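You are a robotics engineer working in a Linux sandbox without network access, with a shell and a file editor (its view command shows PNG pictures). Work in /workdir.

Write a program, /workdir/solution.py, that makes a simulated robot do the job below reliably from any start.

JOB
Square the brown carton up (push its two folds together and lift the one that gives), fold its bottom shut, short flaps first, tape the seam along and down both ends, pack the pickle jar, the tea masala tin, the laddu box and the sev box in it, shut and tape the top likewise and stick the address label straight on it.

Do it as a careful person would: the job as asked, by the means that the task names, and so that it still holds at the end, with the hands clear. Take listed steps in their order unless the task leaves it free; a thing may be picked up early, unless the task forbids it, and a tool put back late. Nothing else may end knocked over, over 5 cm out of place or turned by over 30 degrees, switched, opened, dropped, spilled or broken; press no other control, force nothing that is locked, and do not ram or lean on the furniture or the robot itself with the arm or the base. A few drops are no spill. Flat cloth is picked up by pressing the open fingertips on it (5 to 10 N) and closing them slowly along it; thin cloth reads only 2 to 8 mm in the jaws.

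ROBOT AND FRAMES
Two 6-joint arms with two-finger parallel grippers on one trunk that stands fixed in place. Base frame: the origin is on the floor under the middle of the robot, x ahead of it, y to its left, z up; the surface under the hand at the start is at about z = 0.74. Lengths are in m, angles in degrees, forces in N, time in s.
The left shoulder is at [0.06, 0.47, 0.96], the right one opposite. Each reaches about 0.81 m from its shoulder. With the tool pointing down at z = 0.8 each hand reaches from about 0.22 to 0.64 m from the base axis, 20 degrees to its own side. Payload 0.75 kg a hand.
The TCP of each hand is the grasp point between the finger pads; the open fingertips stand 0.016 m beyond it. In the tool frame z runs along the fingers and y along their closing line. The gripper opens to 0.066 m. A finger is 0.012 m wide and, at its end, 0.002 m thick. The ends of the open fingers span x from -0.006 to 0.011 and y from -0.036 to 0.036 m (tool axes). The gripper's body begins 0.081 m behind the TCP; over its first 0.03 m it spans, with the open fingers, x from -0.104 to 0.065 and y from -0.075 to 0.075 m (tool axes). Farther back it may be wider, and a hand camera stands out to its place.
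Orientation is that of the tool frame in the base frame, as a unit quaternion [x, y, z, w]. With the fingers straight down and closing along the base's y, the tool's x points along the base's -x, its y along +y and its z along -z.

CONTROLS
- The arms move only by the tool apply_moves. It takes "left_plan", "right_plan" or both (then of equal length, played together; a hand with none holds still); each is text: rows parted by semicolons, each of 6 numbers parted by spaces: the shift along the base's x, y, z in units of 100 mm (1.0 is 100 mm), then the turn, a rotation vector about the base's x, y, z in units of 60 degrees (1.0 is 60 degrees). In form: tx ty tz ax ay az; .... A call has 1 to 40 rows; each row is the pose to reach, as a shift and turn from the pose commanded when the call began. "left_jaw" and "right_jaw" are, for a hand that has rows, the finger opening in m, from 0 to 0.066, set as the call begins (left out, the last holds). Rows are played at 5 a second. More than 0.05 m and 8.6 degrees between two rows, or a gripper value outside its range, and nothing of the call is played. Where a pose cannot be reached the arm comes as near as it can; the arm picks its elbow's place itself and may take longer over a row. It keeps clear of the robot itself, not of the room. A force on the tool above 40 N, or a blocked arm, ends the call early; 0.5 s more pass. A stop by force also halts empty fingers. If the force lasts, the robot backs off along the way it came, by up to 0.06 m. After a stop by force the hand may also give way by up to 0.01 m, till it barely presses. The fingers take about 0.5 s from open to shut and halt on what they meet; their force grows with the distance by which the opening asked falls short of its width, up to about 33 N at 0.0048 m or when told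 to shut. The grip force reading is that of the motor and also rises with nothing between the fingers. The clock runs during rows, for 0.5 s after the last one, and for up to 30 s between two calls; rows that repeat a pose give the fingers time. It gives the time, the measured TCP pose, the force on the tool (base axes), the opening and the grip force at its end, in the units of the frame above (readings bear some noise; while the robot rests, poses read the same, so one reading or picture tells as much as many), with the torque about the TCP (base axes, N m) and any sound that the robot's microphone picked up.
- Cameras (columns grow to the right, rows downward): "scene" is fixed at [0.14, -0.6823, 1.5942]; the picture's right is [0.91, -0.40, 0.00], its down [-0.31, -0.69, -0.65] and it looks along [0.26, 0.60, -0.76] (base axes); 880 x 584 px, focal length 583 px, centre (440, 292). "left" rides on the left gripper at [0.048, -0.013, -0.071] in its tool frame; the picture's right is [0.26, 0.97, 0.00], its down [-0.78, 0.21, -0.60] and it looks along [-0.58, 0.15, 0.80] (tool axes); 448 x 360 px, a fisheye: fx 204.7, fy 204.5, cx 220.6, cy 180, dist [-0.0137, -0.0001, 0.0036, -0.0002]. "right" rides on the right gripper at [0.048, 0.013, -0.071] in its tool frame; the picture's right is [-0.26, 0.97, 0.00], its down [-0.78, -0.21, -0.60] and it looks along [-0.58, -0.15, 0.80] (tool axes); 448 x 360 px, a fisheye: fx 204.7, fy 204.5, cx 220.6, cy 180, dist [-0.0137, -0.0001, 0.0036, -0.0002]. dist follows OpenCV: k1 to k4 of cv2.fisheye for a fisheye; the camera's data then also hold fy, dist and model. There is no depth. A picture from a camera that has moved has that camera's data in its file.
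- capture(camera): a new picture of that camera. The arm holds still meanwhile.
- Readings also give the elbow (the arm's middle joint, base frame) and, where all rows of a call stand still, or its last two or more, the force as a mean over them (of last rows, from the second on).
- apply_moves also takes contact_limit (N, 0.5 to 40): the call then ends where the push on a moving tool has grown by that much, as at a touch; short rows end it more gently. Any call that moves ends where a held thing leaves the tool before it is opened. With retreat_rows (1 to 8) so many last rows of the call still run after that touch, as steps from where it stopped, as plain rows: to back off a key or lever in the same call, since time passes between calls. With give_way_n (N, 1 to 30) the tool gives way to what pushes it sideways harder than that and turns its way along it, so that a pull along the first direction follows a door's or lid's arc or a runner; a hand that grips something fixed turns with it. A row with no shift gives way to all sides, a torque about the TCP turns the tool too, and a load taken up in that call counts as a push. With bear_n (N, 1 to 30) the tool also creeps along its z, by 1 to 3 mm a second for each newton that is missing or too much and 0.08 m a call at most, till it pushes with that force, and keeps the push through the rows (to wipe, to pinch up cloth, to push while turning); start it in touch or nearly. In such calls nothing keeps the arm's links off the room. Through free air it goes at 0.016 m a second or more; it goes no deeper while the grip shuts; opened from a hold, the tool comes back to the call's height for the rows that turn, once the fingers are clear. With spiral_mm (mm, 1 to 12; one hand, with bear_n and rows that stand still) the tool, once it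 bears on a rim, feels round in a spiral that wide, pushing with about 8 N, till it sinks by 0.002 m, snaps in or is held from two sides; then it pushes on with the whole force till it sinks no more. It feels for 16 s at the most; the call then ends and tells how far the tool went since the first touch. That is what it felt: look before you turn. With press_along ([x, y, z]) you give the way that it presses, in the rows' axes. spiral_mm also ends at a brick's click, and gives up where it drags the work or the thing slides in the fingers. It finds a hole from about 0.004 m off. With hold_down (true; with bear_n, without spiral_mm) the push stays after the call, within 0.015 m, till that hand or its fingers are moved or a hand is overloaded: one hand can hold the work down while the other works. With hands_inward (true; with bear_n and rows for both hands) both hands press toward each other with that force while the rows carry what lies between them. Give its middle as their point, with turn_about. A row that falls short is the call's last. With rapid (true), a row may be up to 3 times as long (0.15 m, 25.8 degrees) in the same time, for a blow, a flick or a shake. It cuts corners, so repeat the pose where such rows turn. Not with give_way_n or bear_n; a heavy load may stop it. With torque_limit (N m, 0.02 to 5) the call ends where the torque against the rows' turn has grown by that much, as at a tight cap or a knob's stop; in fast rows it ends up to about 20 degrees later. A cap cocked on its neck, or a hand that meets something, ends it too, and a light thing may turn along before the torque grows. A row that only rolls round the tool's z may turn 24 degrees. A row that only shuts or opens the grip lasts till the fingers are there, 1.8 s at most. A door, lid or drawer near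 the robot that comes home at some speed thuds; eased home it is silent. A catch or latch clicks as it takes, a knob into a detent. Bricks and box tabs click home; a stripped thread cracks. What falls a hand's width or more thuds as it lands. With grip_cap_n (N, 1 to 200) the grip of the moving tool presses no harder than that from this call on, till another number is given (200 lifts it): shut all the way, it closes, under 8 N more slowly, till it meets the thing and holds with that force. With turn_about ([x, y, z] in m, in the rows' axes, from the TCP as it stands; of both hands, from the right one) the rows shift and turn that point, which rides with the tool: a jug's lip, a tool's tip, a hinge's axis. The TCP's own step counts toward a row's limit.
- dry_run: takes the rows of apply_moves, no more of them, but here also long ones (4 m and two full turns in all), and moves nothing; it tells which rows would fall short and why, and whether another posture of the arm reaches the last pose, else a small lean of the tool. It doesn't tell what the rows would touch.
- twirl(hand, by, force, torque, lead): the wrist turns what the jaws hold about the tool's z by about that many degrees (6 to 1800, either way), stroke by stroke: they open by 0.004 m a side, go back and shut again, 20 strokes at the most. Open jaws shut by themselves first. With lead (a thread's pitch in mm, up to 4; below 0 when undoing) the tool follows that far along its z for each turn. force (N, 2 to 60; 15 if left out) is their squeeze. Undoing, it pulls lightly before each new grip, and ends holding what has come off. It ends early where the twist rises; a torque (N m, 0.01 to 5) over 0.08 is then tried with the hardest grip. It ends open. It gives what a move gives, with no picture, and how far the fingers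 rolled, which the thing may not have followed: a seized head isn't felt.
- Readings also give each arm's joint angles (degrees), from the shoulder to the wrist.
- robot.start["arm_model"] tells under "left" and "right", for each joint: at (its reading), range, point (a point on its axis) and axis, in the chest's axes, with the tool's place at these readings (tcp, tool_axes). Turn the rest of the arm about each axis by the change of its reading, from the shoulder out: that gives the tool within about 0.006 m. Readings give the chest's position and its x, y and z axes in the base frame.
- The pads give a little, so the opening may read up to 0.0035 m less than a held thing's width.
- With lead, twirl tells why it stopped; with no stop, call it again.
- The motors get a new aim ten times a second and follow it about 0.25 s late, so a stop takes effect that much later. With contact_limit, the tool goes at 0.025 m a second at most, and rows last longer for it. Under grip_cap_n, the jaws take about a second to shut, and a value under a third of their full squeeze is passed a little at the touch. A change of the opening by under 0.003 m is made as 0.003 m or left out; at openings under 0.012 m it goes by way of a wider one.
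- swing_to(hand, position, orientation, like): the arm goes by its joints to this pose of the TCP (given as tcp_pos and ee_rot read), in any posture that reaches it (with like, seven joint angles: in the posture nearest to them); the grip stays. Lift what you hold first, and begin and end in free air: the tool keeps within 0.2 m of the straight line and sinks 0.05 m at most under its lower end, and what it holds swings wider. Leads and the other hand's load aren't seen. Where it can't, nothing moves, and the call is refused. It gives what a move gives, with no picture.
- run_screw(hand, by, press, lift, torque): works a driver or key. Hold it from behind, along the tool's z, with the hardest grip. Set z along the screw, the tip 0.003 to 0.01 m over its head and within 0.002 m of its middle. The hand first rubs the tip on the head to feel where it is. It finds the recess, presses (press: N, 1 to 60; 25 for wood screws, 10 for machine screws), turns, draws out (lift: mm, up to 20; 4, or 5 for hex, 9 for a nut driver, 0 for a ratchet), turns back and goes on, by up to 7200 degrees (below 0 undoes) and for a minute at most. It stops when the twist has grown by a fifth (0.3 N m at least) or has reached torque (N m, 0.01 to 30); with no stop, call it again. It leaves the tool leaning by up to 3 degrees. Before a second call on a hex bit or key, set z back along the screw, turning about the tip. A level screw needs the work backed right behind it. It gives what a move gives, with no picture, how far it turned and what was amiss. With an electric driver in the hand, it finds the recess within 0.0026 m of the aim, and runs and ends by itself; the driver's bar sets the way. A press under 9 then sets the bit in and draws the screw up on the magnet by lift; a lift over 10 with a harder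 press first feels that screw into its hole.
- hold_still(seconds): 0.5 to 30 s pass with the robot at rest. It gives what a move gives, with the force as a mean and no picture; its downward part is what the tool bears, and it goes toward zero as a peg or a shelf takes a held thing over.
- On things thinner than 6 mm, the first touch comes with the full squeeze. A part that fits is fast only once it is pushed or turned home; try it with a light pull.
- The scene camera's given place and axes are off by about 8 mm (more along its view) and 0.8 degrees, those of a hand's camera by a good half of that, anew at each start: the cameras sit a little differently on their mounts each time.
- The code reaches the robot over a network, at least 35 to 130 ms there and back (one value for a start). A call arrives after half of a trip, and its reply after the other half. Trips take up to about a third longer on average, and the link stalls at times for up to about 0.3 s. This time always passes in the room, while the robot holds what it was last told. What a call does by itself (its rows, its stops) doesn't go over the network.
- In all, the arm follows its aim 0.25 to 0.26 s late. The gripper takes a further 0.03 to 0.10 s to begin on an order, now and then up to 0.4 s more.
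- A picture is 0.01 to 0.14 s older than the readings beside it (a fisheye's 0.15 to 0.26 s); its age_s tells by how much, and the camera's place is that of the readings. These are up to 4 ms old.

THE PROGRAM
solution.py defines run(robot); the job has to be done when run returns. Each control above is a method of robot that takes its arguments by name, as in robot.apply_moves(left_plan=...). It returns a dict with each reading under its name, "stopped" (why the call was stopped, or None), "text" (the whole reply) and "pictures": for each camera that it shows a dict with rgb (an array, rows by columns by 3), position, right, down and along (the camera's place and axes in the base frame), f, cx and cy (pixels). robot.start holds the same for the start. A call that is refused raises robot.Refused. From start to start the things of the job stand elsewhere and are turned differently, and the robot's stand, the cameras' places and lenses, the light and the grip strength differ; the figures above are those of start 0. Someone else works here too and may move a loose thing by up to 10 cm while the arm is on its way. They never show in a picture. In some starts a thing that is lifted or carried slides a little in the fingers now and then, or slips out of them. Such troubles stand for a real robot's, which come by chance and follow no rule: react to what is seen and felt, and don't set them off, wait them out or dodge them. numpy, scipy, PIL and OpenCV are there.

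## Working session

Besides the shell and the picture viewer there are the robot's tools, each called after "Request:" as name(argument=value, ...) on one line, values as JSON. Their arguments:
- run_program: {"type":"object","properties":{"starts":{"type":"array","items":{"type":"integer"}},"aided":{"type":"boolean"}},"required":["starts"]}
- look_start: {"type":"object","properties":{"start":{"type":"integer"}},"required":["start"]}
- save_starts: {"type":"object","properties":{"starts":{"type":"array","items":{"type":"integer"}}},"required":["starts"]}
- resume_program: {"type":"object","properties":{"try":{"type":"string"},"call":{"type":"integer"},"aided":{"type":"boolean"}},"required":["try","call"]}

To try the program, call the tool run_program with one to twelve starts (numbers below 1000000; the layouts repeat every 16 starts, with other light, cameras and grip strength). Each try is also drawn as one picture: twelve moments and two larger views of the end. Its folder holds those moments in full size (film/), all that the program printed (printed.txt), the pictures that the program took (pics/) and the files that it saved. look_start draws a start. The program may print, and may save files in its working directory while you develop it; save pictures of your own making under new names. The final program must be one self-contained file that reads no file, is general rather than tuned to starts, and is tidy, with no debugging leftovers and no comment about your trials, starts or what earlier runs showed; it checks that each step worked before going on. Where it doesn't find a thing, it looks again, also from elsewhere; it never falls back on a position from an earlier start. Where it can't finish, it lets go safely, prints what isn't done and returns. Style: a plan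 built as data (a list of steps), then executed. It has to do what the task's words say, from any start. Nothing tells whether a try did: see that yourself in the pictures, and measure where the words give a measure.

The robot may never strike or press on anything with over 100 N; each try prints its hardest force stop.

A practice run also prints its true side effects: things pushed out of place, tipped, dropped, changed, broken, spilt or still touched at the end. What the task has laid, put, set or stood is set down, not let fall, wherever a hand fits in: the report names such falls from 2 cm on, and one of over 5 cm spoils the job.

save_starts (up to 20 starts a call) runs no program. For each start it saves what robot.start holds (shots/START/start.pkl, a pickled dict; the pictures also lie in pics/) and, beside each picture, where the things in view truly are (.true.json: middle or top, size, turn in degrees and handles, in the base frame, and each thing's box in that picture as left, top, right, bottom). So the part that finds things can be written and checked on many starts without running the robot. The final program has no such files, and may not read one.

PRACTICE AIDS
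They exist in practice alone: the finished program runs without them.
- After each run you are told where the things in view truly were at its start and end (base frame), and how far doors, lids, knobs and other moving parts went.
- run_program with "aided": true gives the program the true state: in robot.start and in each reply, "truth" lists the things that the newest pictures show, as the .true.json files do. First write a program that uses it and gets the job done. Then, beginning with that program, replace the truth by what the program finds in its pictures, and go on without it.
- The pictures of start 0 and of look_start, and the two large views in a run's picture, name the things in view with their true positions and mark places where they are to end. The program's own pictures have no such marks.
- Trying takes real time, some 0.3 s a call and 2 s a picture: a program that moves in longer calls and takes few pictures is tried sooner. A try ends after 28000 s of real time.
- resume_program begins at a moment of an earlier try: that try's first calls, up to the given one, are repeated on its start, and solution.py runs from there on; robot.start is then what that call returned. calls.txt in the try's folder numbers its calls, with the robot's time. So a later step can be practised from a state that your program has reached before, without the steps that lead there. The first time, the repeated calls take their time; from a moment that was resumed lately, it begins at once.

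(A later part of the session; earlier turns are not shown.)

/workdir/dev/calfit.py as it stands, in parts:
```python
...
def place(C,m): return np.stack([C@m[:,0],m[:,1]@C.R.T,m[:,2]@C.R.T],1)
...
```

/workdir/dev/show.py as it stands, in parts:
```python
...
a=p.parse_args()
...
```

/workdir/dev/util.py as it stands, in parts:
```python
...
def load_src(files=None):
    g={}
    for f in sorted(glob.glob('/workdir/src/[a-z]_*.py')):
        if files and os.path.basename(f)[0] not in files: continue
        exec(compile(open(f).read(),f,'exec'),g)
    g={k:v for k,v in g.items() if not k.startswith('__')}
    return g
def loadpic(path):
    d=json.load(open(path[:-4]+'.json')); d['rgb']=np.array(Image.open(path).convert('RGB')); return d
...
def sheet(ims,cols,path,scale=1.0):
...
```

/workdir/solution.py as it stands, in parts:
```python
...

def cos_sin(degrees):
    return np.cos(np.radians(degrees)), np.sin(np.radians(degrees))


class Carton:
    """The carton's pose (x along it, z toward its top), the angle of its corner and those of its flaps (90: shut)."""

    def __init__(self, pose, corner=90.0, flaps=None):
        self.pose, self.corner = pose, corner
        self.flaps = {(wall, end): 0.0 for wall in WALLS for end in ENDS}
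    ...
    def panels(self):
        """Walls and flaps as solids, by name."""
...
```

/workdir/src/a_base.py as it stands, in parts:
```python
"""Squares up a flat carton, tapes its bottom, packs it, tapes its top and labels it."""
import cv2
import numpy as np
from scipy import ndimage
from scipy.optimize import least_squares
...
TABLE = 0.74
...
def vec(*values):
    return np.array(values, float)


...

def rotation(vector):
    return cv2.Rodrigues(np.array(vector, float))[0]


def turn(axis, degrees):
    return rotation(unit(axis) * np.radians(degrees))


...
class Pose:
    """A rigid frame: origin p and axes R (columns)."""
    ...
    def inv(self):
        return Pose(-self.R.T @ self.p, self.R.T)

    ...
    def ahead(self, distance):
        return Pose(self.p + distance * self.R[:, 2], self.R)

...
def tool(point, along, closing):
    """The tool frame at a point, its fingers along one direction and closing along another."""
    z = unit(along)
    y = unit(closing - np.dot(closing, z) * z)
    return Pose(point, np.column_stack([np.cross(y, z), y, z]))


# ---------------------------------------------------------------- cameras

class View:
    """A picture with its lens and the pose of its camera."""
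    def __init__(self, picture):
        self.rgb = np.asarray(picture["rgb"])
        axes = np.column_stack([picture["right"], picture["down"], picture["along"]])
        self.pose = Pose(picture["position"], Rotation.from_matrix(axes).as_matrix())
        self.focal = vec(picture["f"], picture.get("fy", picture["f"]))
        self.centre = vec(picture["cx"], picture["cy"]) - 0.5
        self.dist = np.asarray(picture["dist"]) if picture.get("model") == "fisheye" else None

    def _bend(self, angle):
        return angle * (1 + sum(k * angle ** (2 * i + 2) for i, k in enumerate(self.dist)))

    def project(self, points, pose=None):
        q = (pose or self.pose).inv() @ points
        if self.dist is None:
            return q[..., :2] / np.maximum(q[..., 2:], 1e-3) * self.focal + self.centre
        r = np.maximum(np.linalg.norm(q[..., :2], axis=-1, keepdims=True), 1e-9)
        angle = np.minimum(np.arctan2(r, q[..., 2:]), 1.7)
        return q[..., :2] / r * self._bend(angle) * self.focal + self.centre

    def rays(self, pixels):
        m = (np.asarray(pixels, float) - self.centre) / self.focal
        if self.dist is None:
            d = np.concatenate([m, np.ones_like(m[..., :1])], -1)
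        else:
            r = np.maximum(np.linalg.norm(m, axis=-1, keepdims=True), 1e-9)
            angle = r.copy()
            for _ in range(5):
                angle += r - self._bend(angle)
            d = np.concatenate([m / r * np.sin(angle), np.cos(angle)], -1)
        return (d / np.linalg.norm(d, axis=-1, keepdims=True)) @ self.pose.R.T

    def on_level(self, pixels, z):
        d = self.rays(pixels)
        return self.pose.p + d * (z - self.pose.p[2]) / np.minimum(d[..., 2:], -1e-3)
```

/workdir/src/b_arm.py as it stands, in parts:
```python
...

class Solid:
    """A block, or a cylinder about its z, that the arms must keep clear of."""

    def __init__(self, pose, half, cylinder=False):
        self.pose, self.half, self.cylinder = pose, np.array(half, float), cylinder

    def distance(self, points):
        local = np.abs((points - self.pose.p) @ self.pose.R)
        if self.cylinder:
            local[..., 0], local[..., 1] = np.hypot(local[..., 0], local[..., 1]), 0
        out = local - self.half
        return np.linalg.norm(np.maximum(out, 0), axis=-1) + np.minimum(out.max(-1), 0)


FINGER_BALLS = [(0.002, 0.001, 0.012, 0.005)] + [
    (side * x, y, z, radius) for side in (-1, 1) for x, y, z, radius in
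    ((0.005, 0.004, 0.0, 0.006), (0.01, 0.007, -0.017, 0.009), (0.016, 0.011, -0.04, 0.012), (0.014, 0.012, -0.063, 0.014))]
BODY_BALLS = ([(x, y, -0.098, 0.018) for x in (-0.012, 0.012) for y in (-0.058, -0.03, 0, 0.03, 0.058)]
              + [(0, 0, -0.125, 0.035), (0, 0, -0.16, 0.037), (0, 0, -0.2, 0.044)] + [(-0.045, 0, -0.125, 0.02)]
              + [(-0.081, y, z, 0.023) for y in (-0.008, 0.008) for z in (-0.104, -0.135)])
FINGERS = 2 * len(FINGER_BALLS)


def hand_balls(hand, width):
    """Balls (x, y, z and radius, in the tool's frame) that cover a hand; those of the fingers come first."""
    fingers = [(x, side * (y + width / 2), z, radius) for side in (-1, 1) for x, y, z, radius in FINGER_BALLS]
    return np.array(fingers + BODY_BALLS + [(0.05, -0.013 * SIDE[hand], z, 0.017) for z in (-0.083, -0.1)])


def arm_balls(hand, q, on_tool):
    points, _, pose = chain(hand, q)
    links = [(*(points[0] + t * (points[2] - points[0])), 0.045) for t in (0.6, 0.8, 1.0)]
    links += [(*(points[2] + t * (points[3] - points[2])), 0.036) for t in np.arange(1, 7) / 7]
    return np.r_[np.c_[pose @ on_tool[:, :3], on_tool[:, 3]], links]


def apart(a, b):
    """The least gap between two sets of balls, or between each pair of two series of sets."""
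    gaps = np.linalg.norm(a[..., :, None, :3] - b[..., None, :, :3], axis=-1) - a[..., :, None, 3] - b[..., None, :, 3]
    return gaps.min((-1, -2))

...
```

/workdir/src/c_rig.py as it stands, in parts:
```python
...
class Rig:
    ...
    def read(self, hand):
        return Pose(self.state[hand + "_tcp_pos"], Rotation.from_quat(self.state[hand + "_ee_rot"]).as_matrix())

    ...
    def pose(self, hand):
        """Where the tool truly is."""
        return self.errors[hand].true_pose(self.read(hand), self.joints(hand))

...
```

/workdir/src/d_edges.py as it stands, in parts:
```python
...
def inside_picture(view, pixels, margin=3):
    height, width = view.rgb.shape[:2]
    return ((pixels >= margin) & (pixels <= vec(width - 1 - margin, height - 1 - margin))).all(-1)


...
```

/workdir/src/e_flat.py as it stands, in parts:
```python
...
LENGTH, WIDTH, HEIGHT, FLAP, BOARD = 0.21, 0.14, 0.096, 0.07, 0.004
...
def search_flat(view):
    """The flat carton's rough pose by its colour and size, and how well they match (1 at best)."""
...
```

View /workdir/tmp/a.png

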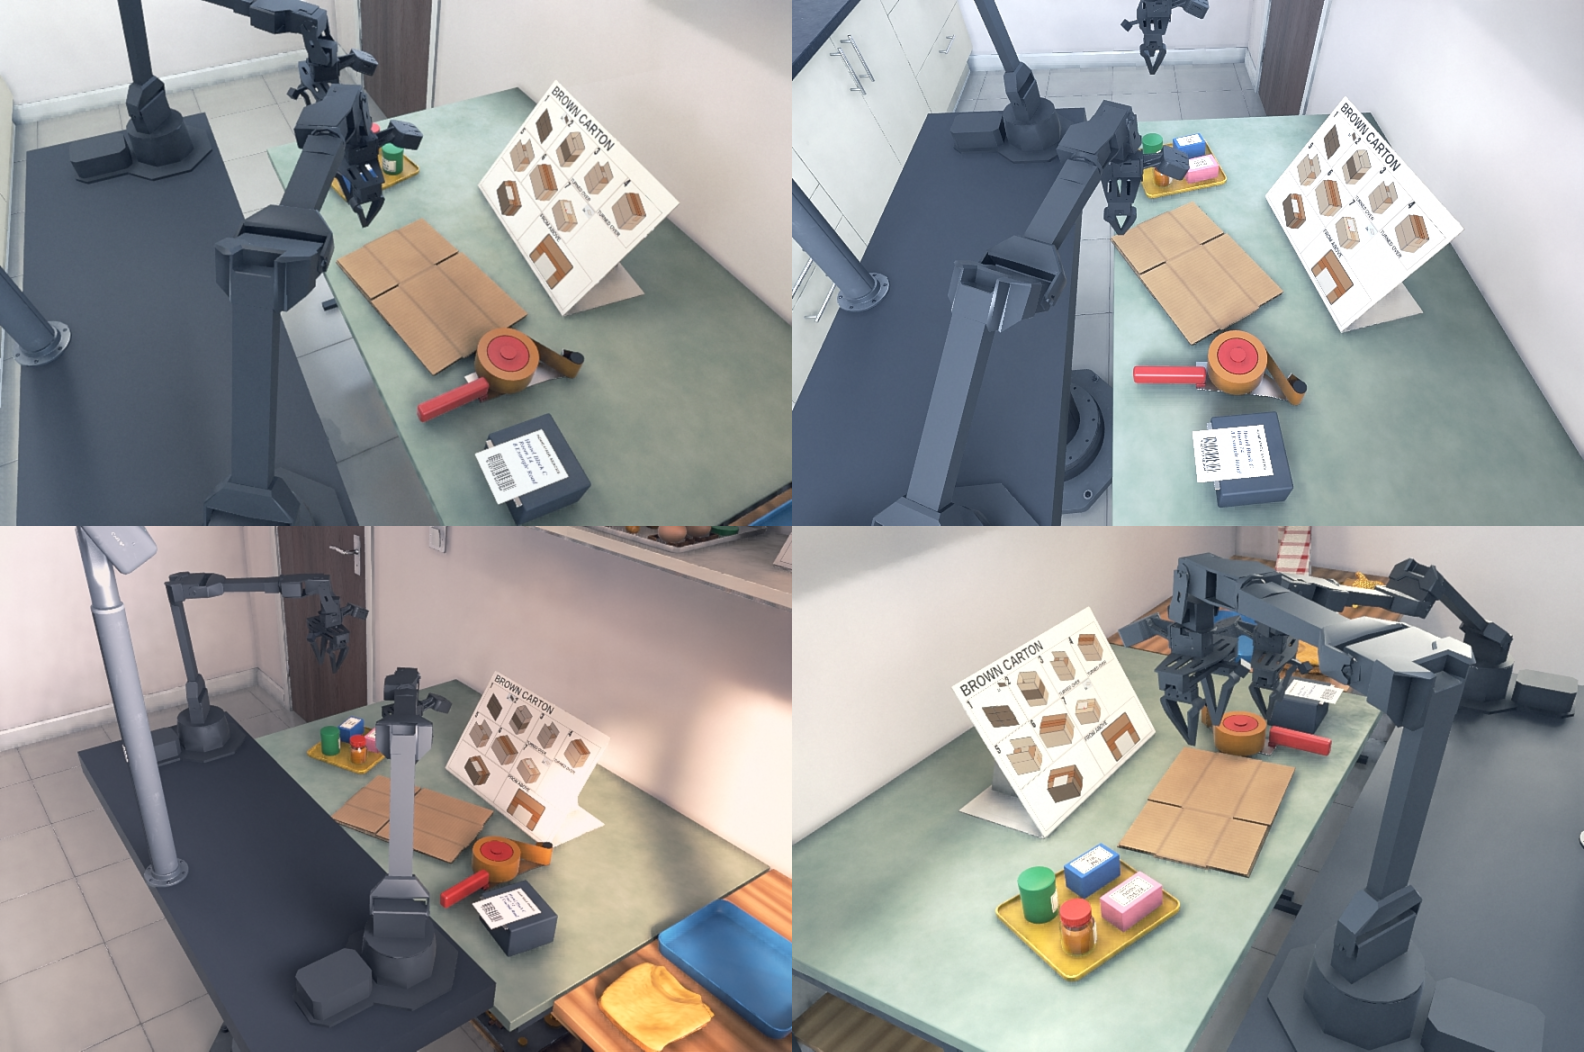

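```bash
cd /workdir/dev; python3 - <<'E'
from util import *
ims=[]
for s,(x0,y0,x1,y1) in ((0,(500,70,780,370)),(2,(500,90,780,390))):
    im=np.array(Image.open(f'/workdir/shots/{s}/pics/000_scene.png').convert('RGB'))[y0:y1,x0:x1]
    ims.append(cv2.resize(im,None,fx=2.5,fy=2.5,interpolation=cv2.INTER_CUBIC))
sheet(ims,2,'/workdir/tmp/a.png')
E
python3 show.py -r 051 -k left -c 4 -s 0.9 -o b
```

```text
/workdir/runs/051_start1 7
```

View /workdir/tmp/a.png

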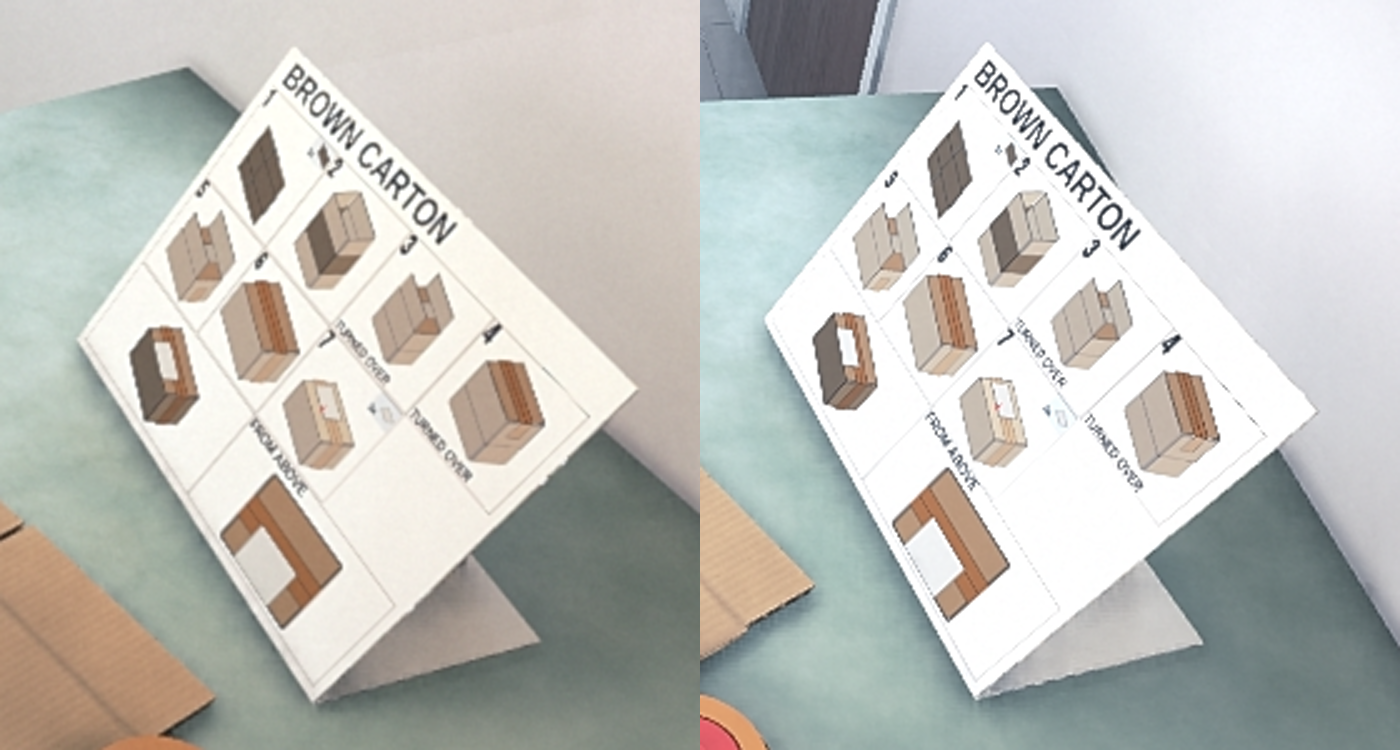

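View /workdir/tmp/b.png

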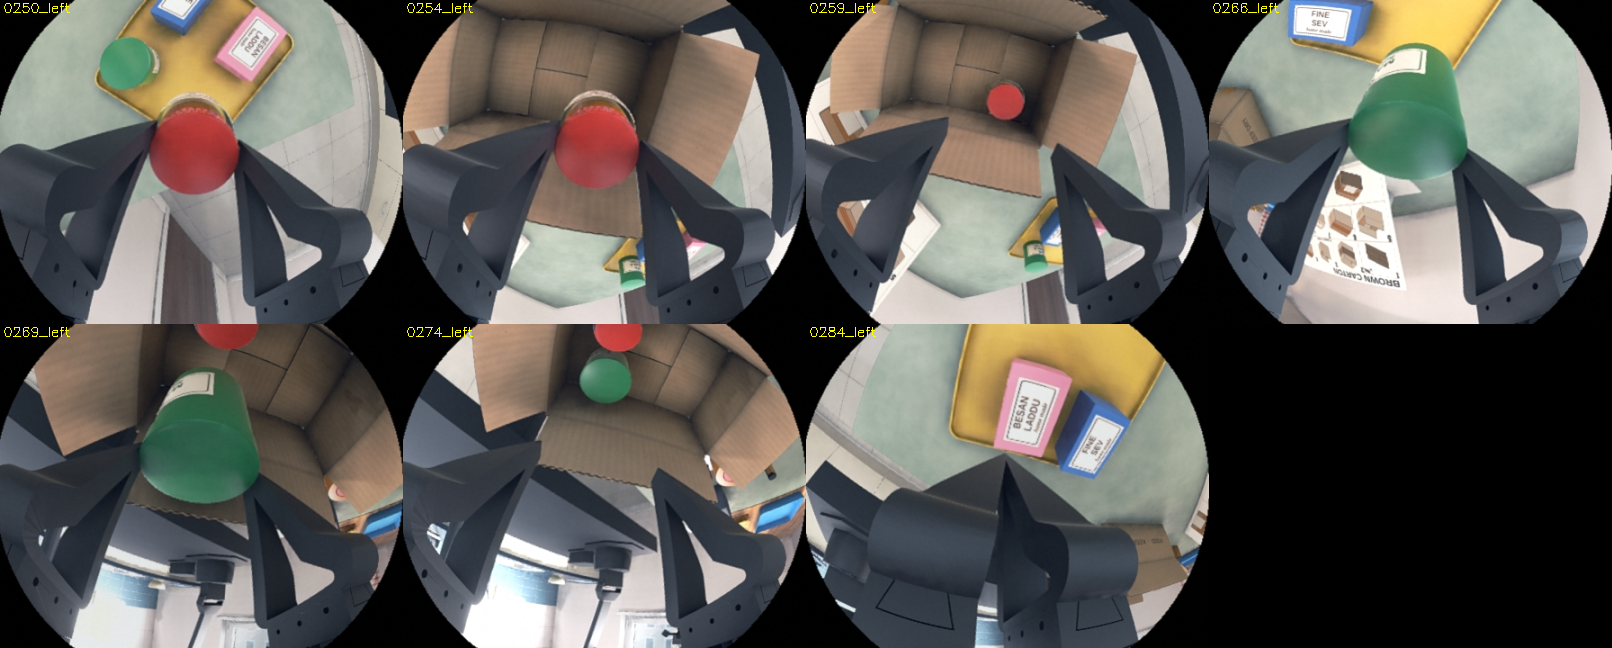

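```bash
cd /workdir/dev; cat > an_col.py <<'E'
from util import *
G=load_src('abcde'); globals().update(G)
def patch(v,P):
    q=v.project(np.array(P)); ok=inside_picture(v,q)&(((np.array(P)-v.pose.p)@v.pose.R[:,2])>0.05)
    if ok.sum()<3: return None
    return np.median(v.rgb[q[ok,1].round().astype(int),q[ok,0].round().astype(int)],0)
for s in range(0,32):
    row=[]
    for c in ('scene','left','right'):
        v=View(loadpic(f'/workdir/shots/{s}/pics/000_{c}.png'))
        C,sc=search_flat(v)
        if sc<0.4: row.append(c[0]+' -'); continue
        k=patch(v,[C@vec(u,w,0.01) for u in np.linspace(-.14,.14,15) for w in np.linspace(-.09,.09,9)])
        r,g,b=np.moveaxis(v.rgb.astype(float),2,0); m=(g>r*0.97)&(g>b*1.0)&(g>70)&(g<235)&(g-np.minimum(r,b)>6)
        t=np.median(v.rgb[m],0)
        row.append('%s card %s rg %.2f gb %.2f tab %s rg %.2f gb %.2f'%(c[0],k.astype(int),np.log(k[0]/k[1]),np.log(k[1]/k[2]),t.astype(int),np.log(t[0]/t[1])-np.log(k[0]/k[1]),np.log(t[1]/t[2])-np.log(k[1]/k[2])))
    print(s,' | '.join(row))
E
python3 an_col.py; python3 - <<'E'
import sys; sys.path.insert(0,'/workdir/dev')
from util import *
sheet([f'/workdir/shots/{s}/pics/000_{c}.png' for s in (3,5,7,9,10,13,20,25) for c in ('left','right')],4,'/workdir/tmp/a.png',0.85)
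E
```

```text
0 s card [187 151 121] rg 0.21 gb 0.22 tab [140 147 136] rg -0.26 gb -0.14 | l card [208 157 123] rg 0.28 gb 0.24 tab [203 207 187] rg -0.30 gb -0.14 | r card [203 153 118] rg 0.28 gb 0.26 tab [183 189 169] rg -0.32 gb -0.15
1 s card [201 153 122] rg 0.27 gb 0.23 tab [171 179 166] rg -0.32 gb -0.15 | l card [201 157 124] rg 0.25 gb 0.24 tab [173 185 171] rg -0.31 gb -0.16 | r card [212 160 124] rg 0.28 gb 0.25 tab [187 190 172] rg -0.30 gb -0.16
2 s card [215 186 155] rg 0.14 gb 0.18 tab [152 170 164] rg -0.26 gb -0.15 | l card [232 198 162] rg 0.16 gb 0.20 tab [191 217 213] rg -0.29 gb -0.18 | r card [220 186 154] rg 0.17 gb 0.19 tab [177 199 193] rg -0.29 gb -0.16
3 s card [181 152 122] rg 0.17 gb 0.22 tab [154 167 160] rg -0.26 gb -0.18 | l card [232 188 146] rg 0.21 gb 0.25 tab [192 203 191] rg -0.27 gb -0.19 | r card [232 193 153] rg 0.18 gb 0.23 tab [195 209 196] rg -0.25 gb -0.17
4 s card [205 155 118] rg 0.28 gb 0.27 tab [171 176 158] rg -0.31 gb -0.16 | l - | r card [198 153 118] rg 0.26 gb 0.26 tab [161 168 153] rg -0.30 gb -0.17
5 s card [230 180 138] rg 0.25 gb 0.27 tab [207 204 180] rg -0.23 gb -0.14 | l card [252 213 165] rg 0.17 gb 0.26 tab [187 202 190] rg -0.25 gb -0.19 | r card [247 199 156] rg 0.22 gb 0.24 tab [178 187 178] rg -0.27 gb -0.19
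6 s - | l card [251 213 160] rg 0.16 gb 0.29 tab [168 185 171] rg -0.26 gb -0.21 | r card [255 213 158] rg 0.18 gb 0.30 tab [171 185 170] rg -0.26 gb -0.21
7 s card [158 130 106] rg 0.20 gb 0.20 tab [126 133 122] rg -0.25 gb -0.12 | l card [198 170 136] rg 0.15 gb 0.22 tab [186 213 206] rg -0.29 gb -0.19 | r card [200 170 132] rg 0.16 gb 0.25 tab [174 189 173] rg -0.25 gb -0.16
8 s card [193 156 124] rg 0.21 gb 0.23 tab [129 147 142] rg -0.34 gb -0.19 | l card [243 201 153] rg 0.19 gb 0.27 tab [174 192 178] rg -0.29 gb -0.20 | r card [189 151 121] rg 0.22 gb 0.22 tab [156 171 160] rg -0.32 gb -0.15
9 s card [171 131 104] rg 0.27 gb 0.23 tab [134 139 130] rg -0.30 gb -0.16 | l card [220 176 135] rg 0.22 gb 0.27 tab [181 189 172] rg -0.27 gb -0.17 | r card [218 170 132] rg 0.25 gb 0.25 tab [192 201 183] rg -0.29 gb -0.16
10 s card [230 183 136] rg 0.23 gb 0.30 tab [132 145 138] rg -0.32 gb -0.25 | l card [244 205 150] rg 0.17 gb 0.31 tab [161 182 167] rg -0.30 gb -0.23 | r card [254 218 164] rg 0.15 gb 0.28 tab [168 183 172] rg -0.24 gb -0.22
11 s card [170 150 133] rg 0.13 gb 0.12 tab [132 148 134] rg -0.24 gb -0.02 | l card [170 133 111] rg 0.25 gb 0.18 tab [162 173 166] rg -0.31 gb -0.14 | r card [194 150 123] rg 0.26 gb 0.20 tab [179 187 179] rg -0.30 gb -0.15
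12 s card [216 174 133] rg 0.22 gb 0.27 tab [190 203 184] rg -0.28 gb -0.17 | l card [171 139 112] rg 0.21 gb 0.22 tab [163 178 170] rg -0.30 gb -0.17 | r card [225 180 143] rg 0.22 gb 0.23 tab [187 199 184] rg -0.29 gb -0.15
13 s - | l - | r -
14 s card [215 154 118] rg 0.33 gb 0.27 tab [162 164 151] rg -0.35 gb -0.18 | l card [248 204 157] rg 0.20 gb 0.26 tab [204 216 205] rg -0.25 gb -0.21 | r card [208 173 135] rg 0.18 gb 0.25 tab [160 173 160] rg -0.26 gb -0.17
15 s card [216 177 143] rg 0.20 gb 0.21 tab [167 181 170] rg -0.28 gb -0.15 | l card [211 182 147] rg 0.15 gb 0.21 tab [184 206 201] rg -0.26 gb -0.19 | r card [164 132 109] rg 0.22 gb 0.19 tab [136 152 146] rg -0.33 gb -0.15
16 s card [180 142 113] rg 0.24 gb 0.23 tab [125 132 125] rg -0.29 gb -0.17 | l card [196 162 133] rg 0.19 gb 0.20 tab [176 193 183] rg -0.28 gb -0.14 | r card [203 163 130] rg 0.22 gb 0.23 tab [179 191 179] rg -0.28 gb -0.16
17 s card [209 173 138] rg 0.19 gb 0.23 tab [163 175 160] rg -0.26 gb -0.14 | l card [194 161 129] rg 0.19 gb 0.22 tab [165 185 177] rg -0.30 gb -0.18 | r card [254 218 174] rg 0.15 gb 0.23 tab [189 204 192] rg -0.23 gb -0.16
18 s card [192 156 129] rg 0.21 gb 0.19 tab [156 165 154] rg -0.26 gb -0.12 | l card [217 174 143] rg 0.22 gb 0.20 tab [181 195 191] rg -0.30 gb -0.18 | r card [182 146 120] rg 0.22 gb 0.20 tab [152 161 155] rg -0.28 gb -0.16
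19 s card [196 153 123] rg 0.25 gb 0.22 tab [161 169 155] rg -0.30 gb -0.13 | l card [221 185 145] rg 0.18 gb 0.24 tab [181 196 184] rg -0.26 gb -0.18 | r card [188 148 119] rg 0.24 gb 0.22 tab [163 173 162] rg -0.30 gb -0.15
20 s card [205 171 133] rg 0.18 gb 0.25 tab [173 187 165] rg -0.26 gb -0.13 | l card [250 207 159] rg 0.19 gb 0.26 tab [181 208 199] rg -0.33 gb -0.22 | r card [245 197 148] rg 0.22 gb 0.29 tab [190 200 179] rg -0.27 gb -0.18
21 s card [181 142 114] rg 0.24 gb 0.22 tab [134 144 138] rg -0.31 gb -0.18 | l card [186 140 112] rg 0.28 gb 0.22 tab [141 145 136] rg -0.31 gb -0.16 | r card [220 175 141] rg 0.23 gb 0.22 tab [168 182 173] rg -0.31 gb -0.17
22 s card [220 176 130] rg 0.22 gb 0.30 tab [194 200 180] rg -0.25 gb -0.20 | l card [228 184 135] rg 0.21 gb 0.31 tab [212 219 202] rg -0.25 gb -0.23 | r card [203 166 124] rg 0.20 gb 0.29 tab [186 195 176] rg -0.25 gb -0.19
23 s card [176 136 109] rg 0.26 gb 0.22 tab [148 156 146] rg -0.31 gb -0.16 | l card [207 160 129] rg 0.26 gb 0.22 tab [170 180 169] rg -0.31 gb -0.15 | r card [194 149 118] rg 0.26 gb 0.23 tab [161 169 156] rg -0.31 gb -0.15
24 s card [210 171 134] rg 0.21 gb 0.24 tab [177 188 175] rg -0.27 gb -0.17 | l card [236 195 156] rg 0.19 gb 0.22 tab [194 212 205] rg -0.28 gb -0.19 | r card [238 214 177] rg 0.11 gb 0.19 tab [195 222 214] rg -0.24 gb -0.15
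25 s card [202 164 143] rg 0.21 gb 0.14 tab [166 180 175] rg -0.29 gb -0.11 | l card [207 171 142] rg 0.19 gb 0.19 tab [160 178 173] rg -0.30 gb -0.16 | r card [191 158 135] rg 0.19 gb 0.16 tab [162 180 176] rg -0.30 gb -0.13
26 s card [186 138 109] rg 0.30 gb 0.24 tab [135 138 128] rg -0.32 gb -0.16 | l card [228 180 140] rg 0.24 gb 0.25 tab [197 204 189] rg -0.27 gb -0.17 | r card [238 182 137] rg 0.27 gb 0.28 tab [199 200 178] rg -0.27 gb -0.17
27 s card [233 190 150] rg 0.20 gb 0.24 tab [204 214 197] rg -0.25 gb -0.15 | l card [219 179 139] rg 0.20 gb 0.25 tab [195 206 195] rg -0.26 gb -0.20 | r card [218 176 139] rg 0.21 gb 0.24 tab [187 195 185] rg -0.26 gb -0.18
28 s card [172 144 121] rg 0.18 gb 0.17 tab [131 150 147] rg -0.31 gb -0.15 | l card [203 168 142] rg 0.19 gb 0.17 tab [162 185 183] rg -0.32 gb -0.16 | r card [214 180 146] rg 0.17 gb 0.21 tab [182 203 195] rg -0.28 gb -0.17
29 s card [209 176 142] rg 0.17 gb 0.21 tab [171 189 180] rg -0.27 gb -0.17 | l card [222 187 154] rg 0.17 gb 0.19 tab [181 203 196] rg -0.29 gb -0.16 | r card [227 186 147] rg 0.20 gb 0.24 tab [184 199 191] rg -0.28 gb -0.19
30 s card [172 137 116] rg 0.23 gb 0.17 tab [142 155 153] rg -0.32 gb -0.15 | l - | r card [201 163 135] rg 0.21 gb 0.19 tab [165 180 174] rg -0.30 gb -0.15
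31 s card [196 162 132] rg 0.19 gb 0.20 tab [168 177 159] rg -0.24 gb -0.10 | l card [168 142 114] rg 0.17 gb 0.22 tab [155 176 169] rg -0.30 gb -0.18 | r card [225 188 147] rg 0.18 gb 0.25 tab [195 214 199] rg -0.27 gb -0.17
```

View /workdir/tmp/a.png

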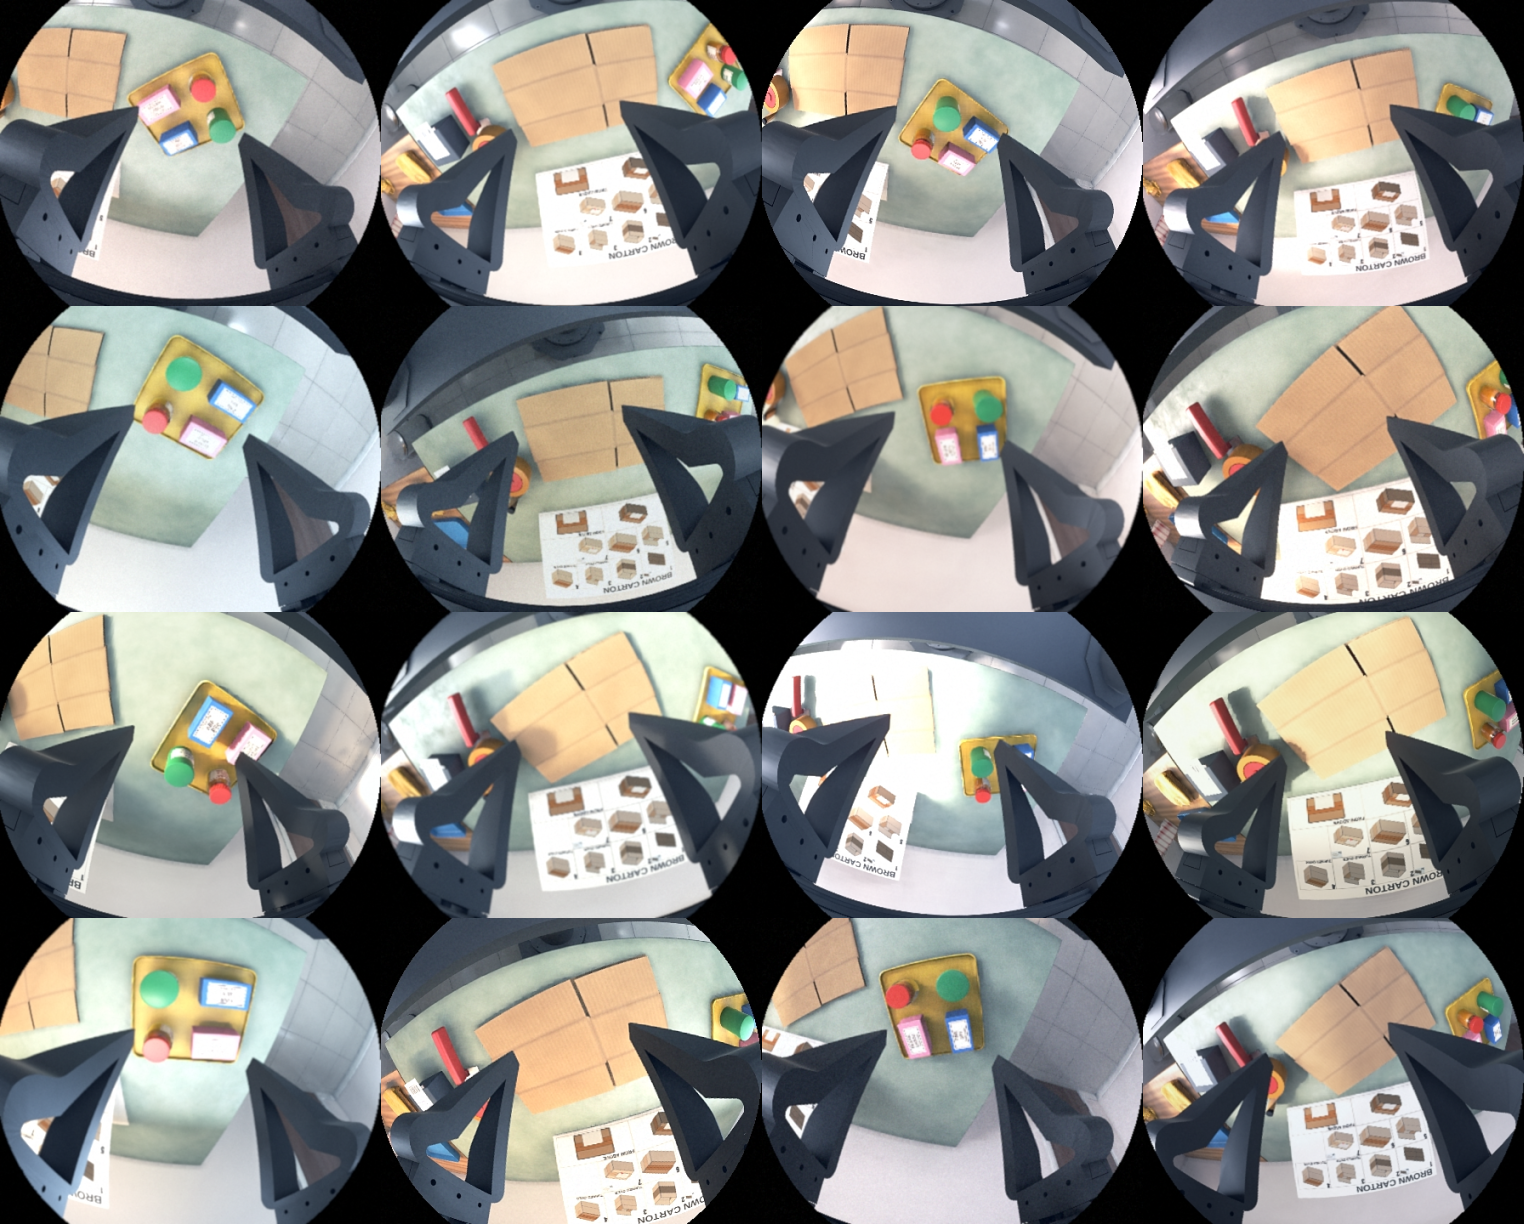

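```bash
cd /workdir; cp -r src old/src2; 
python3 - <<'E'
import re
p='/workdir/src/a_base.py'; s=open(p).read()
s=s.replace('''import cv2
import numpy as np
''','''from collections import namedtuple
from functools import cached_property
from itertools import product

import cv2
import numpy as np
''')
s=s.replace('''def rotation(vector):''','''def cos_sin(degrees):
    return np.cos(np.radians(degrees)), np.sin(np.radians(degrees))


def ramp(value, low, high):
    return np.clip((value - low) / (high - low), 0, 1)


def rotation(vector):''')
i=s.index('# ---------------------------------------------------------------- cameras')
s=s[:i].rstrip()+'''


class Solid:
    """A block, or a cylinder about its z, and the colour by which it is known in pictures."""

    SQUARE = np.array([(1, 1), (-1, 1), (-1, -1), (1, -1)])
    CIRCLE = 1.008 * np.column_stack(cos_sin(np.arange(0, 360, 18)))

    def __init__(self, pose, half, cylinder=False, colour=None):
        self.pose, self.half, self.cylinder, self.colour = pose, np.array(half, float), cylinder, colour

    def placed(self, pose):
        return Solid(pose @ self.pose, self.half, self.cylinder, self.colour)

    def ring(self):
        """The corners of its cross-section."""
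        return self.half[:2] * (self.CIRCLE if self.cylinder else self.SQUARE)

    def corners(self):
        ring = self.ring()
        return self.pose @ np.column_stack([np.tile(ring, (2, 1)), np.repeat([-self.half[2], self.half[2]], len(ring))])

    def distance(self, points):
        local = np.abs((points - self.pose.p) @ self.pose.R)
        if self.cylinder:
            local[..., 0], local[..., 1] = np.hypot(local[..., 0], local[..., 1]), 0
        out = local - self.half
        return np.linalg.norm(np.maximum(out, 0), axis=-1) + np.minimum(out.max(-1), 0)

    def range(self, eye, rays):
        """How far each ray from the eye runs till it meets the solid."""
        half = self.half * ((0.85, 0.85, 1) if self.cylinder else 1)
        start, along = self.pose.inv() @ eye, rays @ self.pose.R + 1e-12
        crossings = np.stack([-half - start, half - start])[:, None] / along
        enter, leave = crossings.min(0).max(-1), crossings.max(0).min(-1)
        return np.where((enter < leave) & (enter > 0), enter, np.inf)

    def outline(self, eye, pitch):
        """Marks, in the solid's own frame, along the edges that bound it as it is seen from the eye."""
        ring, height, eye = self.ring(), self.half[2], self.pose.inv() @ eye
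        sides = np.roll(ring, -1, 0) - ring
        facing = ((eye[:2] - ring) * sides[:, ::-1]) @ (1, -1) > 0
        edges = [(vec(*corner, end * height), vec(*side, 0)) for end in (-1, 1)
                 for corner, side, seen in zip(ring, sides, facing) if seen != (end * eye[2] > height)]
        edges += [(vec(*corner, -height), 2 * height * Z) for corner in ring[facing != np.roll(facing, 1)]]
        marks = []
        for start, run in edges:
            length = np.linalg.norm(run)
            count = int(length / pitch + 1) if length > 0.005 else 0
            marks += [(point, run / length, -point) for point in start + np.outer(np.arange(count) + 0.5, run) / max(count, 1)]
        return np.array(marks).reshape(-1, 3, 3)


def block(middle, size, colour=None):
    return Solid(Pose(middle), np.array(size) / 2, colour=colour)


def drum(middle, radius, height, colour=None):
    return Solid(Pose(middle), (radius, radius, height / 2), True, colour)
'''
cam=open(p).read(); cam=cam[cam.index('# ---------------------------------------------------------------- cameras'):]
open(p,'w').write(s+'\n\n'+cam)
p='/workdir/src/b_arm.py'; s=open(p).read()
i=s.index('class Solid:'); j=s.index('FINGER_BALLS =')
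open(p,'w').write(s[:i]+s[j:])
E
git -C /workdir status >/dev/null 2>&1 || true
mv src/d_edges.py old/d_edges.py
cat > src/d_sight.py <<'E'


# ---------------------------------------------------------------- finding shapes in pictures

def colour_maps(rgb):
    """For each colour that things are known by, how well each pixel shows it, from 0 to 1."""
    smooth = cv2.GaussianBlur(rgb.astype(np.float32), (0, 0), 0.7)
    r, g, b = np.moveaxis(np.log(smooth + 8), 2, 0)
    rg, gb = r - g, g - b
    glare = ramp(smooth[..., 0], 240, 254)
    warmth = 1.5 * rg + gb + 0.12 * glare
    return {"card": ramp(warmth, 0.02, 0.56) * ramp(gb, 0.62, 0.4) * ramp(rg, 0.75, 0.5) * ramp(gb, -0.02, 0.08),
            "table": ramp(rg, 0.04, 0.0) * ramp(2 * gb - rg, -0.02, 0.08),
            "red": ramp(rg - 0.8 * np.abs(gb), 0.15, 0.7),
            "orange": ramp(gb, 0.2, 0.75) * ramp(rg + 0.15 * glare, 0.05, 0.25),
            "green": ramp(-rg, 0.12, 0.55) * ramp(gb, -0.05, 0.1),
            "pink": ramp(rg - gb, 0.03, 0.35) * ramp(gb, 0.08, -0.02) * ramp(rg, 0.9, 0.6),
            "blue": ramp(b - r, 0.2, 0.8) * ramp(gb, 0.0, -0.15),
            "white": ramp(smooth.min(2), 90, 230),
            "dark": ramp(smooth[..., 0], 150, 60) * ramp(b - r, -0.15, 0.0),
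            "light": np.log(smooth.sum(2) + 40)}


def sample(image, pixels):
    return ndimage.map_coordinates(image, [pixels[..., 1], pixels[..., 0]], order=1, mode="nearest")


def placed(marks, pose):
    """Marks (rows of a point, the tangent there and the inward direction) taken into a frame."""
    return np.stack([pose @ marks[:, 0], marks[:, 1] @ pose.R.T, marks[:, 2] @ pose.R.T], 1)


def trace(view, image, marks, reach, kind="fall"):
    """Looks across each mark for a fall of the image toward the outer side, a step either way or a thin valley.

    Returns the pixel found, the normal there and the strength of the find: 0 if there is none, -1 if it is hidden."""
    at = view.project(marks[:, 0])
    tangent = view.project(marks[:, 0] + 0.001 * marks[:, 1]) - at
    tangent /= np.linalg.norm(tangent, axis=1, keepdims=True) + 1e-9
    normal = tangent[:, ::-1] * vec(1, -1)
    inward = view.project(marks[:, 0] + 0.001 * marks[:, 2]) - at
    normal *= np.where((normal * inward).sum(1) > 0, -1.0, 1.0)[:, None]
    steps = np.arange(-reach - 4, reach + 4.01, 0.5)
    across = at[:, None] + steps[None, :, None] * normal[:, None]
    profile = np.mean([sample(image, across + k * tangent[:, None]) for k in (-2, -1, 0, 1, 2)], axis=0)
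    if kind == "valley":
        response = ndimage.gaussian_filter1d(profile, 3.0, order=2, axis=1) * 30
    else:
        response = -ndimage.gaussian_filter1d(profile, 2.0, order=1, axis=1) * 6
        response = np.abs(response) if kind == "step" else response
    weighted = response * (np.abs(steps) <= reach) * (1 - 0.4 * (steps / reach) ** 2)
    best = np.clip(weighted.argmax(1), 1, len(steps) - 2)
    low, mid, high = (response[np.arange(len(best)), best + k] for k in (-1, 0, 1))
    offset = steps[best] + 0.5 * np.clip(0.5 * (low - high) / np.minimum(low - 2 * mid + high, -1e-9), -1, 1)
    found = at + offset[:, None] * normal
    strength = np.where((mid >= low) & (mid >= high) & view.shows(found), np.maximum(mid, 0), 0.0)
    return found, normal, np.where(view.shows(at), strength, -1.0)


def overlap(views, solids):
    """How much of the pictures the solids account for: pixels of their colour count for them, others against."""
    solids = [solid for solid in solids if solid.colour]
    corners = [solid.corners() for solid in solids]
    colours = list(dict.fromkeys(solid.colour for solid in solids))
    total = 0.0
    for view in views:
        pixels = np.clip(8 * view.project(np.concatenate(corners)) - 4, -3e4, 3e4).astype(np.int32)
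        painted = np.zeros(view.evidence(colours[0]).shape, np.uint8)
        for solid, points in zip(solids, np.split(pixels, np.cumsum([len(c) for c in corners]))):
            cv2.fillConvexPoly(painted, cv2.convexHull(points), 1 + colours.index(solid.colour), shift=4)
        total += sum(view.evidence(colour)[painted == 1 + i].sum() for i, colour in enumerate(colours))
    return total


def climb(score, values, steps):
    """Betters the values one at a time, in ever smaller steps."""
    values, best = np.array(values, float), score(values)
    for size in (1.0, 0.5, 0.25, 0.12):
        for _ in range(8):
            before = best
            for move in np.r_[np.diag(steps), -np.diag(steps)] * size:
                trial = score(values + move)
                if trial > best:
                    values, best = values + move, trial
            if best == before:
                break
    return values, best


def edge_finds(view, solids, reach):
    """Where the picture shows the solids' edges: (solid's index, its marks, pixels, normals, weights) for each."""
    finds = []
    for index, solid in enumerate(solids):
        marks = solid.outline(view.pose.p, 0.008) if solid.colour else []
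        if not len(marks):
            continue
        point, tangent, inward = np.moveaxis(placed(marks, solid.pose), 1, 0)
        outward = np.cross(tangent, point - view.pose.p)
        outward *= -np.sign((outward * inward).sum(1, keepdims=True)) / np.linalg.norm(outward, axis=1, keepdims=True)
        rays = point + 0.003 * outward - view.pose.p
        depth = np.linalg.norm(rays, axis=1)
        behind = np.array([each.range(view.pose.p, rays / depth[:, None]) - depth for each in solids])
        alike = behind[[each.colour == solid.colour for each in solids]].min(0)
        for chosen, image, kind, weight in (
                (np.isinf(alike) & (behind.min(0) > -0.01), view.colours[solid.colour], "fall", 1.0),
                (np.isfinite(alike) & (alike > 0.012), view.colours["light"], "step", 0.5)):
            if chosen.any():
                found, normal, strength = trace(view, image, placed(marks[chosen], solid.pose), reach, kind)
                weights = np.where(strength < 0, np.nan, weight * ramp(strength, 0.03, 0.12))
                finds.append((index, marks[chosen, 0], found, normal, weights))
    return finds


def fit_edges(views, build, values, spread, reaches=(7, 4, 2.5)):
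    """Adjusts the values from which solids are built till their edges lie on those in the pictures.

    Returns them, with the share of the edges in sight that were found in place."""
    first, values = np.array(values, float), np.array(values, float)
    for reach in reaches:
        finds = [edge_finds(view, build(values), reach) for view in views]
        if not all(finds):
            return values, 0.0
        found, normal, weights = ([np.concatenate([f[k] for f in each]) for each in finds] for k in (2, 3, 4))
        weights = np.concatenate(weights)

        def gaps(trial):
            solids = build(trial)
            return np.concatenate([
                ((view.project(np.concatenate([solids[f[0]].pose @ f[1] for f in each])) - pixels) * normals).sum(1)
                for view, each, pixels, normals in zip(views, finds, found, normal)])
        values = least_squares(lambda trial: np.r_[gaps(trial) * np.nan_to_num(weights), (trial - first) / spread],
                               values, loss="cauchy", f_scale=reach / 3, x_scale=spread, max_nfev=8).x
    in_place = (np.abs(gaps(values)) < 2.0) & (weights > 0.2)
    return values, in_place.sum() / max(np.isfinite(weights).sum(), 12)
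E
python3 - <<'E'
p='/workdir/src/a_base.py'; s=open(p).read()
s=s.replace('''        self.dist = np.asarray(picture["dist"]) if picture.get("model") == "fisheye" else None
''','''        self.dist = np.asarray(picture["dist"]) if picture.get("model") == "fisheye" else None
        rim = cv2.morphologyEx((self.rgb.max(2) < 14).astype(np.uint8), cv2.MORPH_OPEN, np.ones((9, 9), np.uint8))
        self.hidden = cv2.dilate(np.pad(rim[1:-1, 1:-1], 1, constant_values=1), np.ones((7, 7), np.uint8))
        self.evidences = {}

    @cached_property
    def colours(self):
        return colour_maps(self.rgb)

    def evidence(self, colour):
        """At half size: up to 1 where the picture has that colour, down to -1 where not, 0 where it is hidden."""
        if colour not in self.evidences:
            likeness = self.colours[colour]
            if colour in ("pink", "blue", "green", "white"):
                likeness = np.maximum(likeness, ndimage.binary_fill_holes(ndimage.binary_closing(likeness > 0.4, iterations=2)))
            full = ((2 * likeness - 1) * (1 - self.hidden)).astype(np.float32)
            self.evidences[colour] = cv2.resize(full, None, fx=0.5, fy=0.5, interpolation=cv2.INTER_AREA)
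        return self.evidences[colour]

    def shows(self, pixels):
        return sample(self.hidden, pixels) == 0

    def hide(self, balls):
        """Marks the part of the picture that balls (x, y, z and radius) cover as hidden."""
        for *middle, radius in balls:
            ray = middle - self.pose.p
            distance = np.linalg.norm(ray)
            if distance > 1.2 * radius and ray @ self.pose.R[:, 2] > 0:
                across = tool(middle, ray, np.cross(ray, vec(0.36, 0.48, 0.8)))
                rim = across @ np.column_stack([Solid.CIRCLE * radius / np.sqrt(1 - (radius / distance) ** 2), np.zeros(20)])
                cv2.fillPoly(self.hidden, [np.clip(self.project(rim), -3e3, 3e3).round().astype(np.int32)], 1)
''')
open(p,'w').write(s)
E
cat > src/f_carton.py <<'E'


# ---------------------------------------------------------------- the erected carton

WALLS = ("near", "far", "left", "right")
FLAPS = tuple(wall + " flap" for wall in WALLS)
PANELS = WALLS + FLAPS + tuple(wall + " foot" for wall in WALLS)
HINGES = vec(0.048, 0.048, 0.044, 0.044)
PANEL_HALVES = np.array([(span / 2 + BOARD / 2, BOARD / 2, hinge) for span, hinge in zip((LENGTH, LENGTH, WIDTH, WIDTH), HINGES)]
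                        + [(span / 2 - 0.003, BOARD / 2, FLAP / 2) for span in (LENGTH, LENGTH, WIDTH, WIDTH)] * 2)


class Carton(namedtuple("Carton", "x y yaw corner near far left right roll under lift", defaults=[0.0] * 7)):
    """The carton on the table. Its x runs along it toward the robot's right, its z toward the end being worked on.

    corner is the angle between two walls (90: square); near, far, left and right are the angles of the flaps at the
    working end and under is that of the other four (90: shut). With a roll of 0 it stands, working end up; with
    one of 90 it lies, that end toward the robot."""

    def but(self, **changes):
        return self._replace(**changes)

    def toward(self, end, share):
        return Carton(*(np.array(self) + share * (np.array(end) - np.array(self))))

    def flipped(self):
        """The same lying carton, reckoned from its other end."""
        return Carton(self.x, self.y, self.yaw, 180 - self.corner, *[self.under] * 4, self.roll + 180, 90.0)

    @cached_property
    def _panels(self):
        """The middles and axes of walls and flaps in the carton's frame; y points out of a panel's outer face."""
        c, s = cos_sin(self.corner)
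        out = np.array([-Y, Y, (-s, c, 0), (s, -c, 0)])
        along = out[:, [1, 0, 2]] * (1, -1, 0)
        walls = np.array([(-c * WIDTH, -s * WIDTH, 0), (c * WIDTH, s * WIDTH, 0), -X * LENGTH, X * LENGTH]) / 2 + out * BOARD / 2
        middles, axes = [walls], [np.stack([along, out, np.tile(Z, (4, 1))], 2)]
        for end, angles in ((Z, self[4:8]), (-Z, [self.under] * 4)):
            c, s = cos_sin(np.array(angles)[:, None])
            middles.append(walls + HINGES[:, None] * end + FLAP / 2 * (end * c - out * s))
            axes.append(np.stack([along * end[2], out * c + end * s, end * c - out * s], 2))
        return np.concatenate(middles), np.concatenate(axes)

    @cached_property
    def pose(self):
        R = turn(Z, self.yaw) @ turn(X, self.roll)
        middles, axes = self._panels
        lowest = (middles @ R[2] - (np.abs(R[2] @ axes) * PANEL_HALVES).sum(1)).min()
        return Pose((self.x, self.y, TABLE + self.lift - lowest), R)

    @property
    def top(self):
        """The frame in the middle of the working end, on the level of the long flaps' hinges."""
        return self.pose.ahead(HINGES[0])

    def panel(self, name):
        return self.pose @ Pose(*(part[PANELS.index(name)] for part in self._panels))

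    def flap(self, wall, angle=None):
        """The frame on the hinge of a flap of the working end, z toward its free edge."""
        return (self if angle is None else self.but(**{wall: angle})).panel(wall + " flap").ahead(-FLAP / 2)

    def solids(self):
        middles, axes = self._panels
        return [Solid(Pose(p, R), half, colour="card") for p, R, half in zip(self.pose @ middles, self.pose.R @ axes, PANEL_HALVES)]

    def points(self):
        """Points spread over all its panels."""
        grid = np.array(list(product(np.linspace(-1, 1, 7), [0], np.linspace(-1, 1, 4))))
        return np.concatenate([solid.pose @ (grid * solid.half) for solid in self.solids()])


def track_carton(views, *guesses):
    """The carton as the pictures show it, starting from the likeliest of the guesses, and how well it fits."""
    steps = vec(0.02, 0.02, 8, 8, 20, 20, 20, 20)

    def search(guess):
        def score(values):
            strain = np.abs((values - guess[:8]) / steps) @ (0, 0, 0, 4, 4, 4, 4, 4)
            return overlap(views, Carton(*values, *guess[8:]).solids()) - strain
        spot = climb(lambda values: score(np.r_[values, guess[3:8]]), guess[:3], steps[:3])[0]
        values, best = climb(score, np.r_[spot, guess[3:8]], steps)
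        return best, Carton(*values, *guess[8:])
    rough = max(search(guess) for guess in guesses)[1]
    values, quality = fit_edges(views, lambda values: Carton(*values, *rough[8:]).solids(), rough[:8], steps / 3)
    return Carton(*values, *rough[8:]), quality
E
```

```text
(no output)
```

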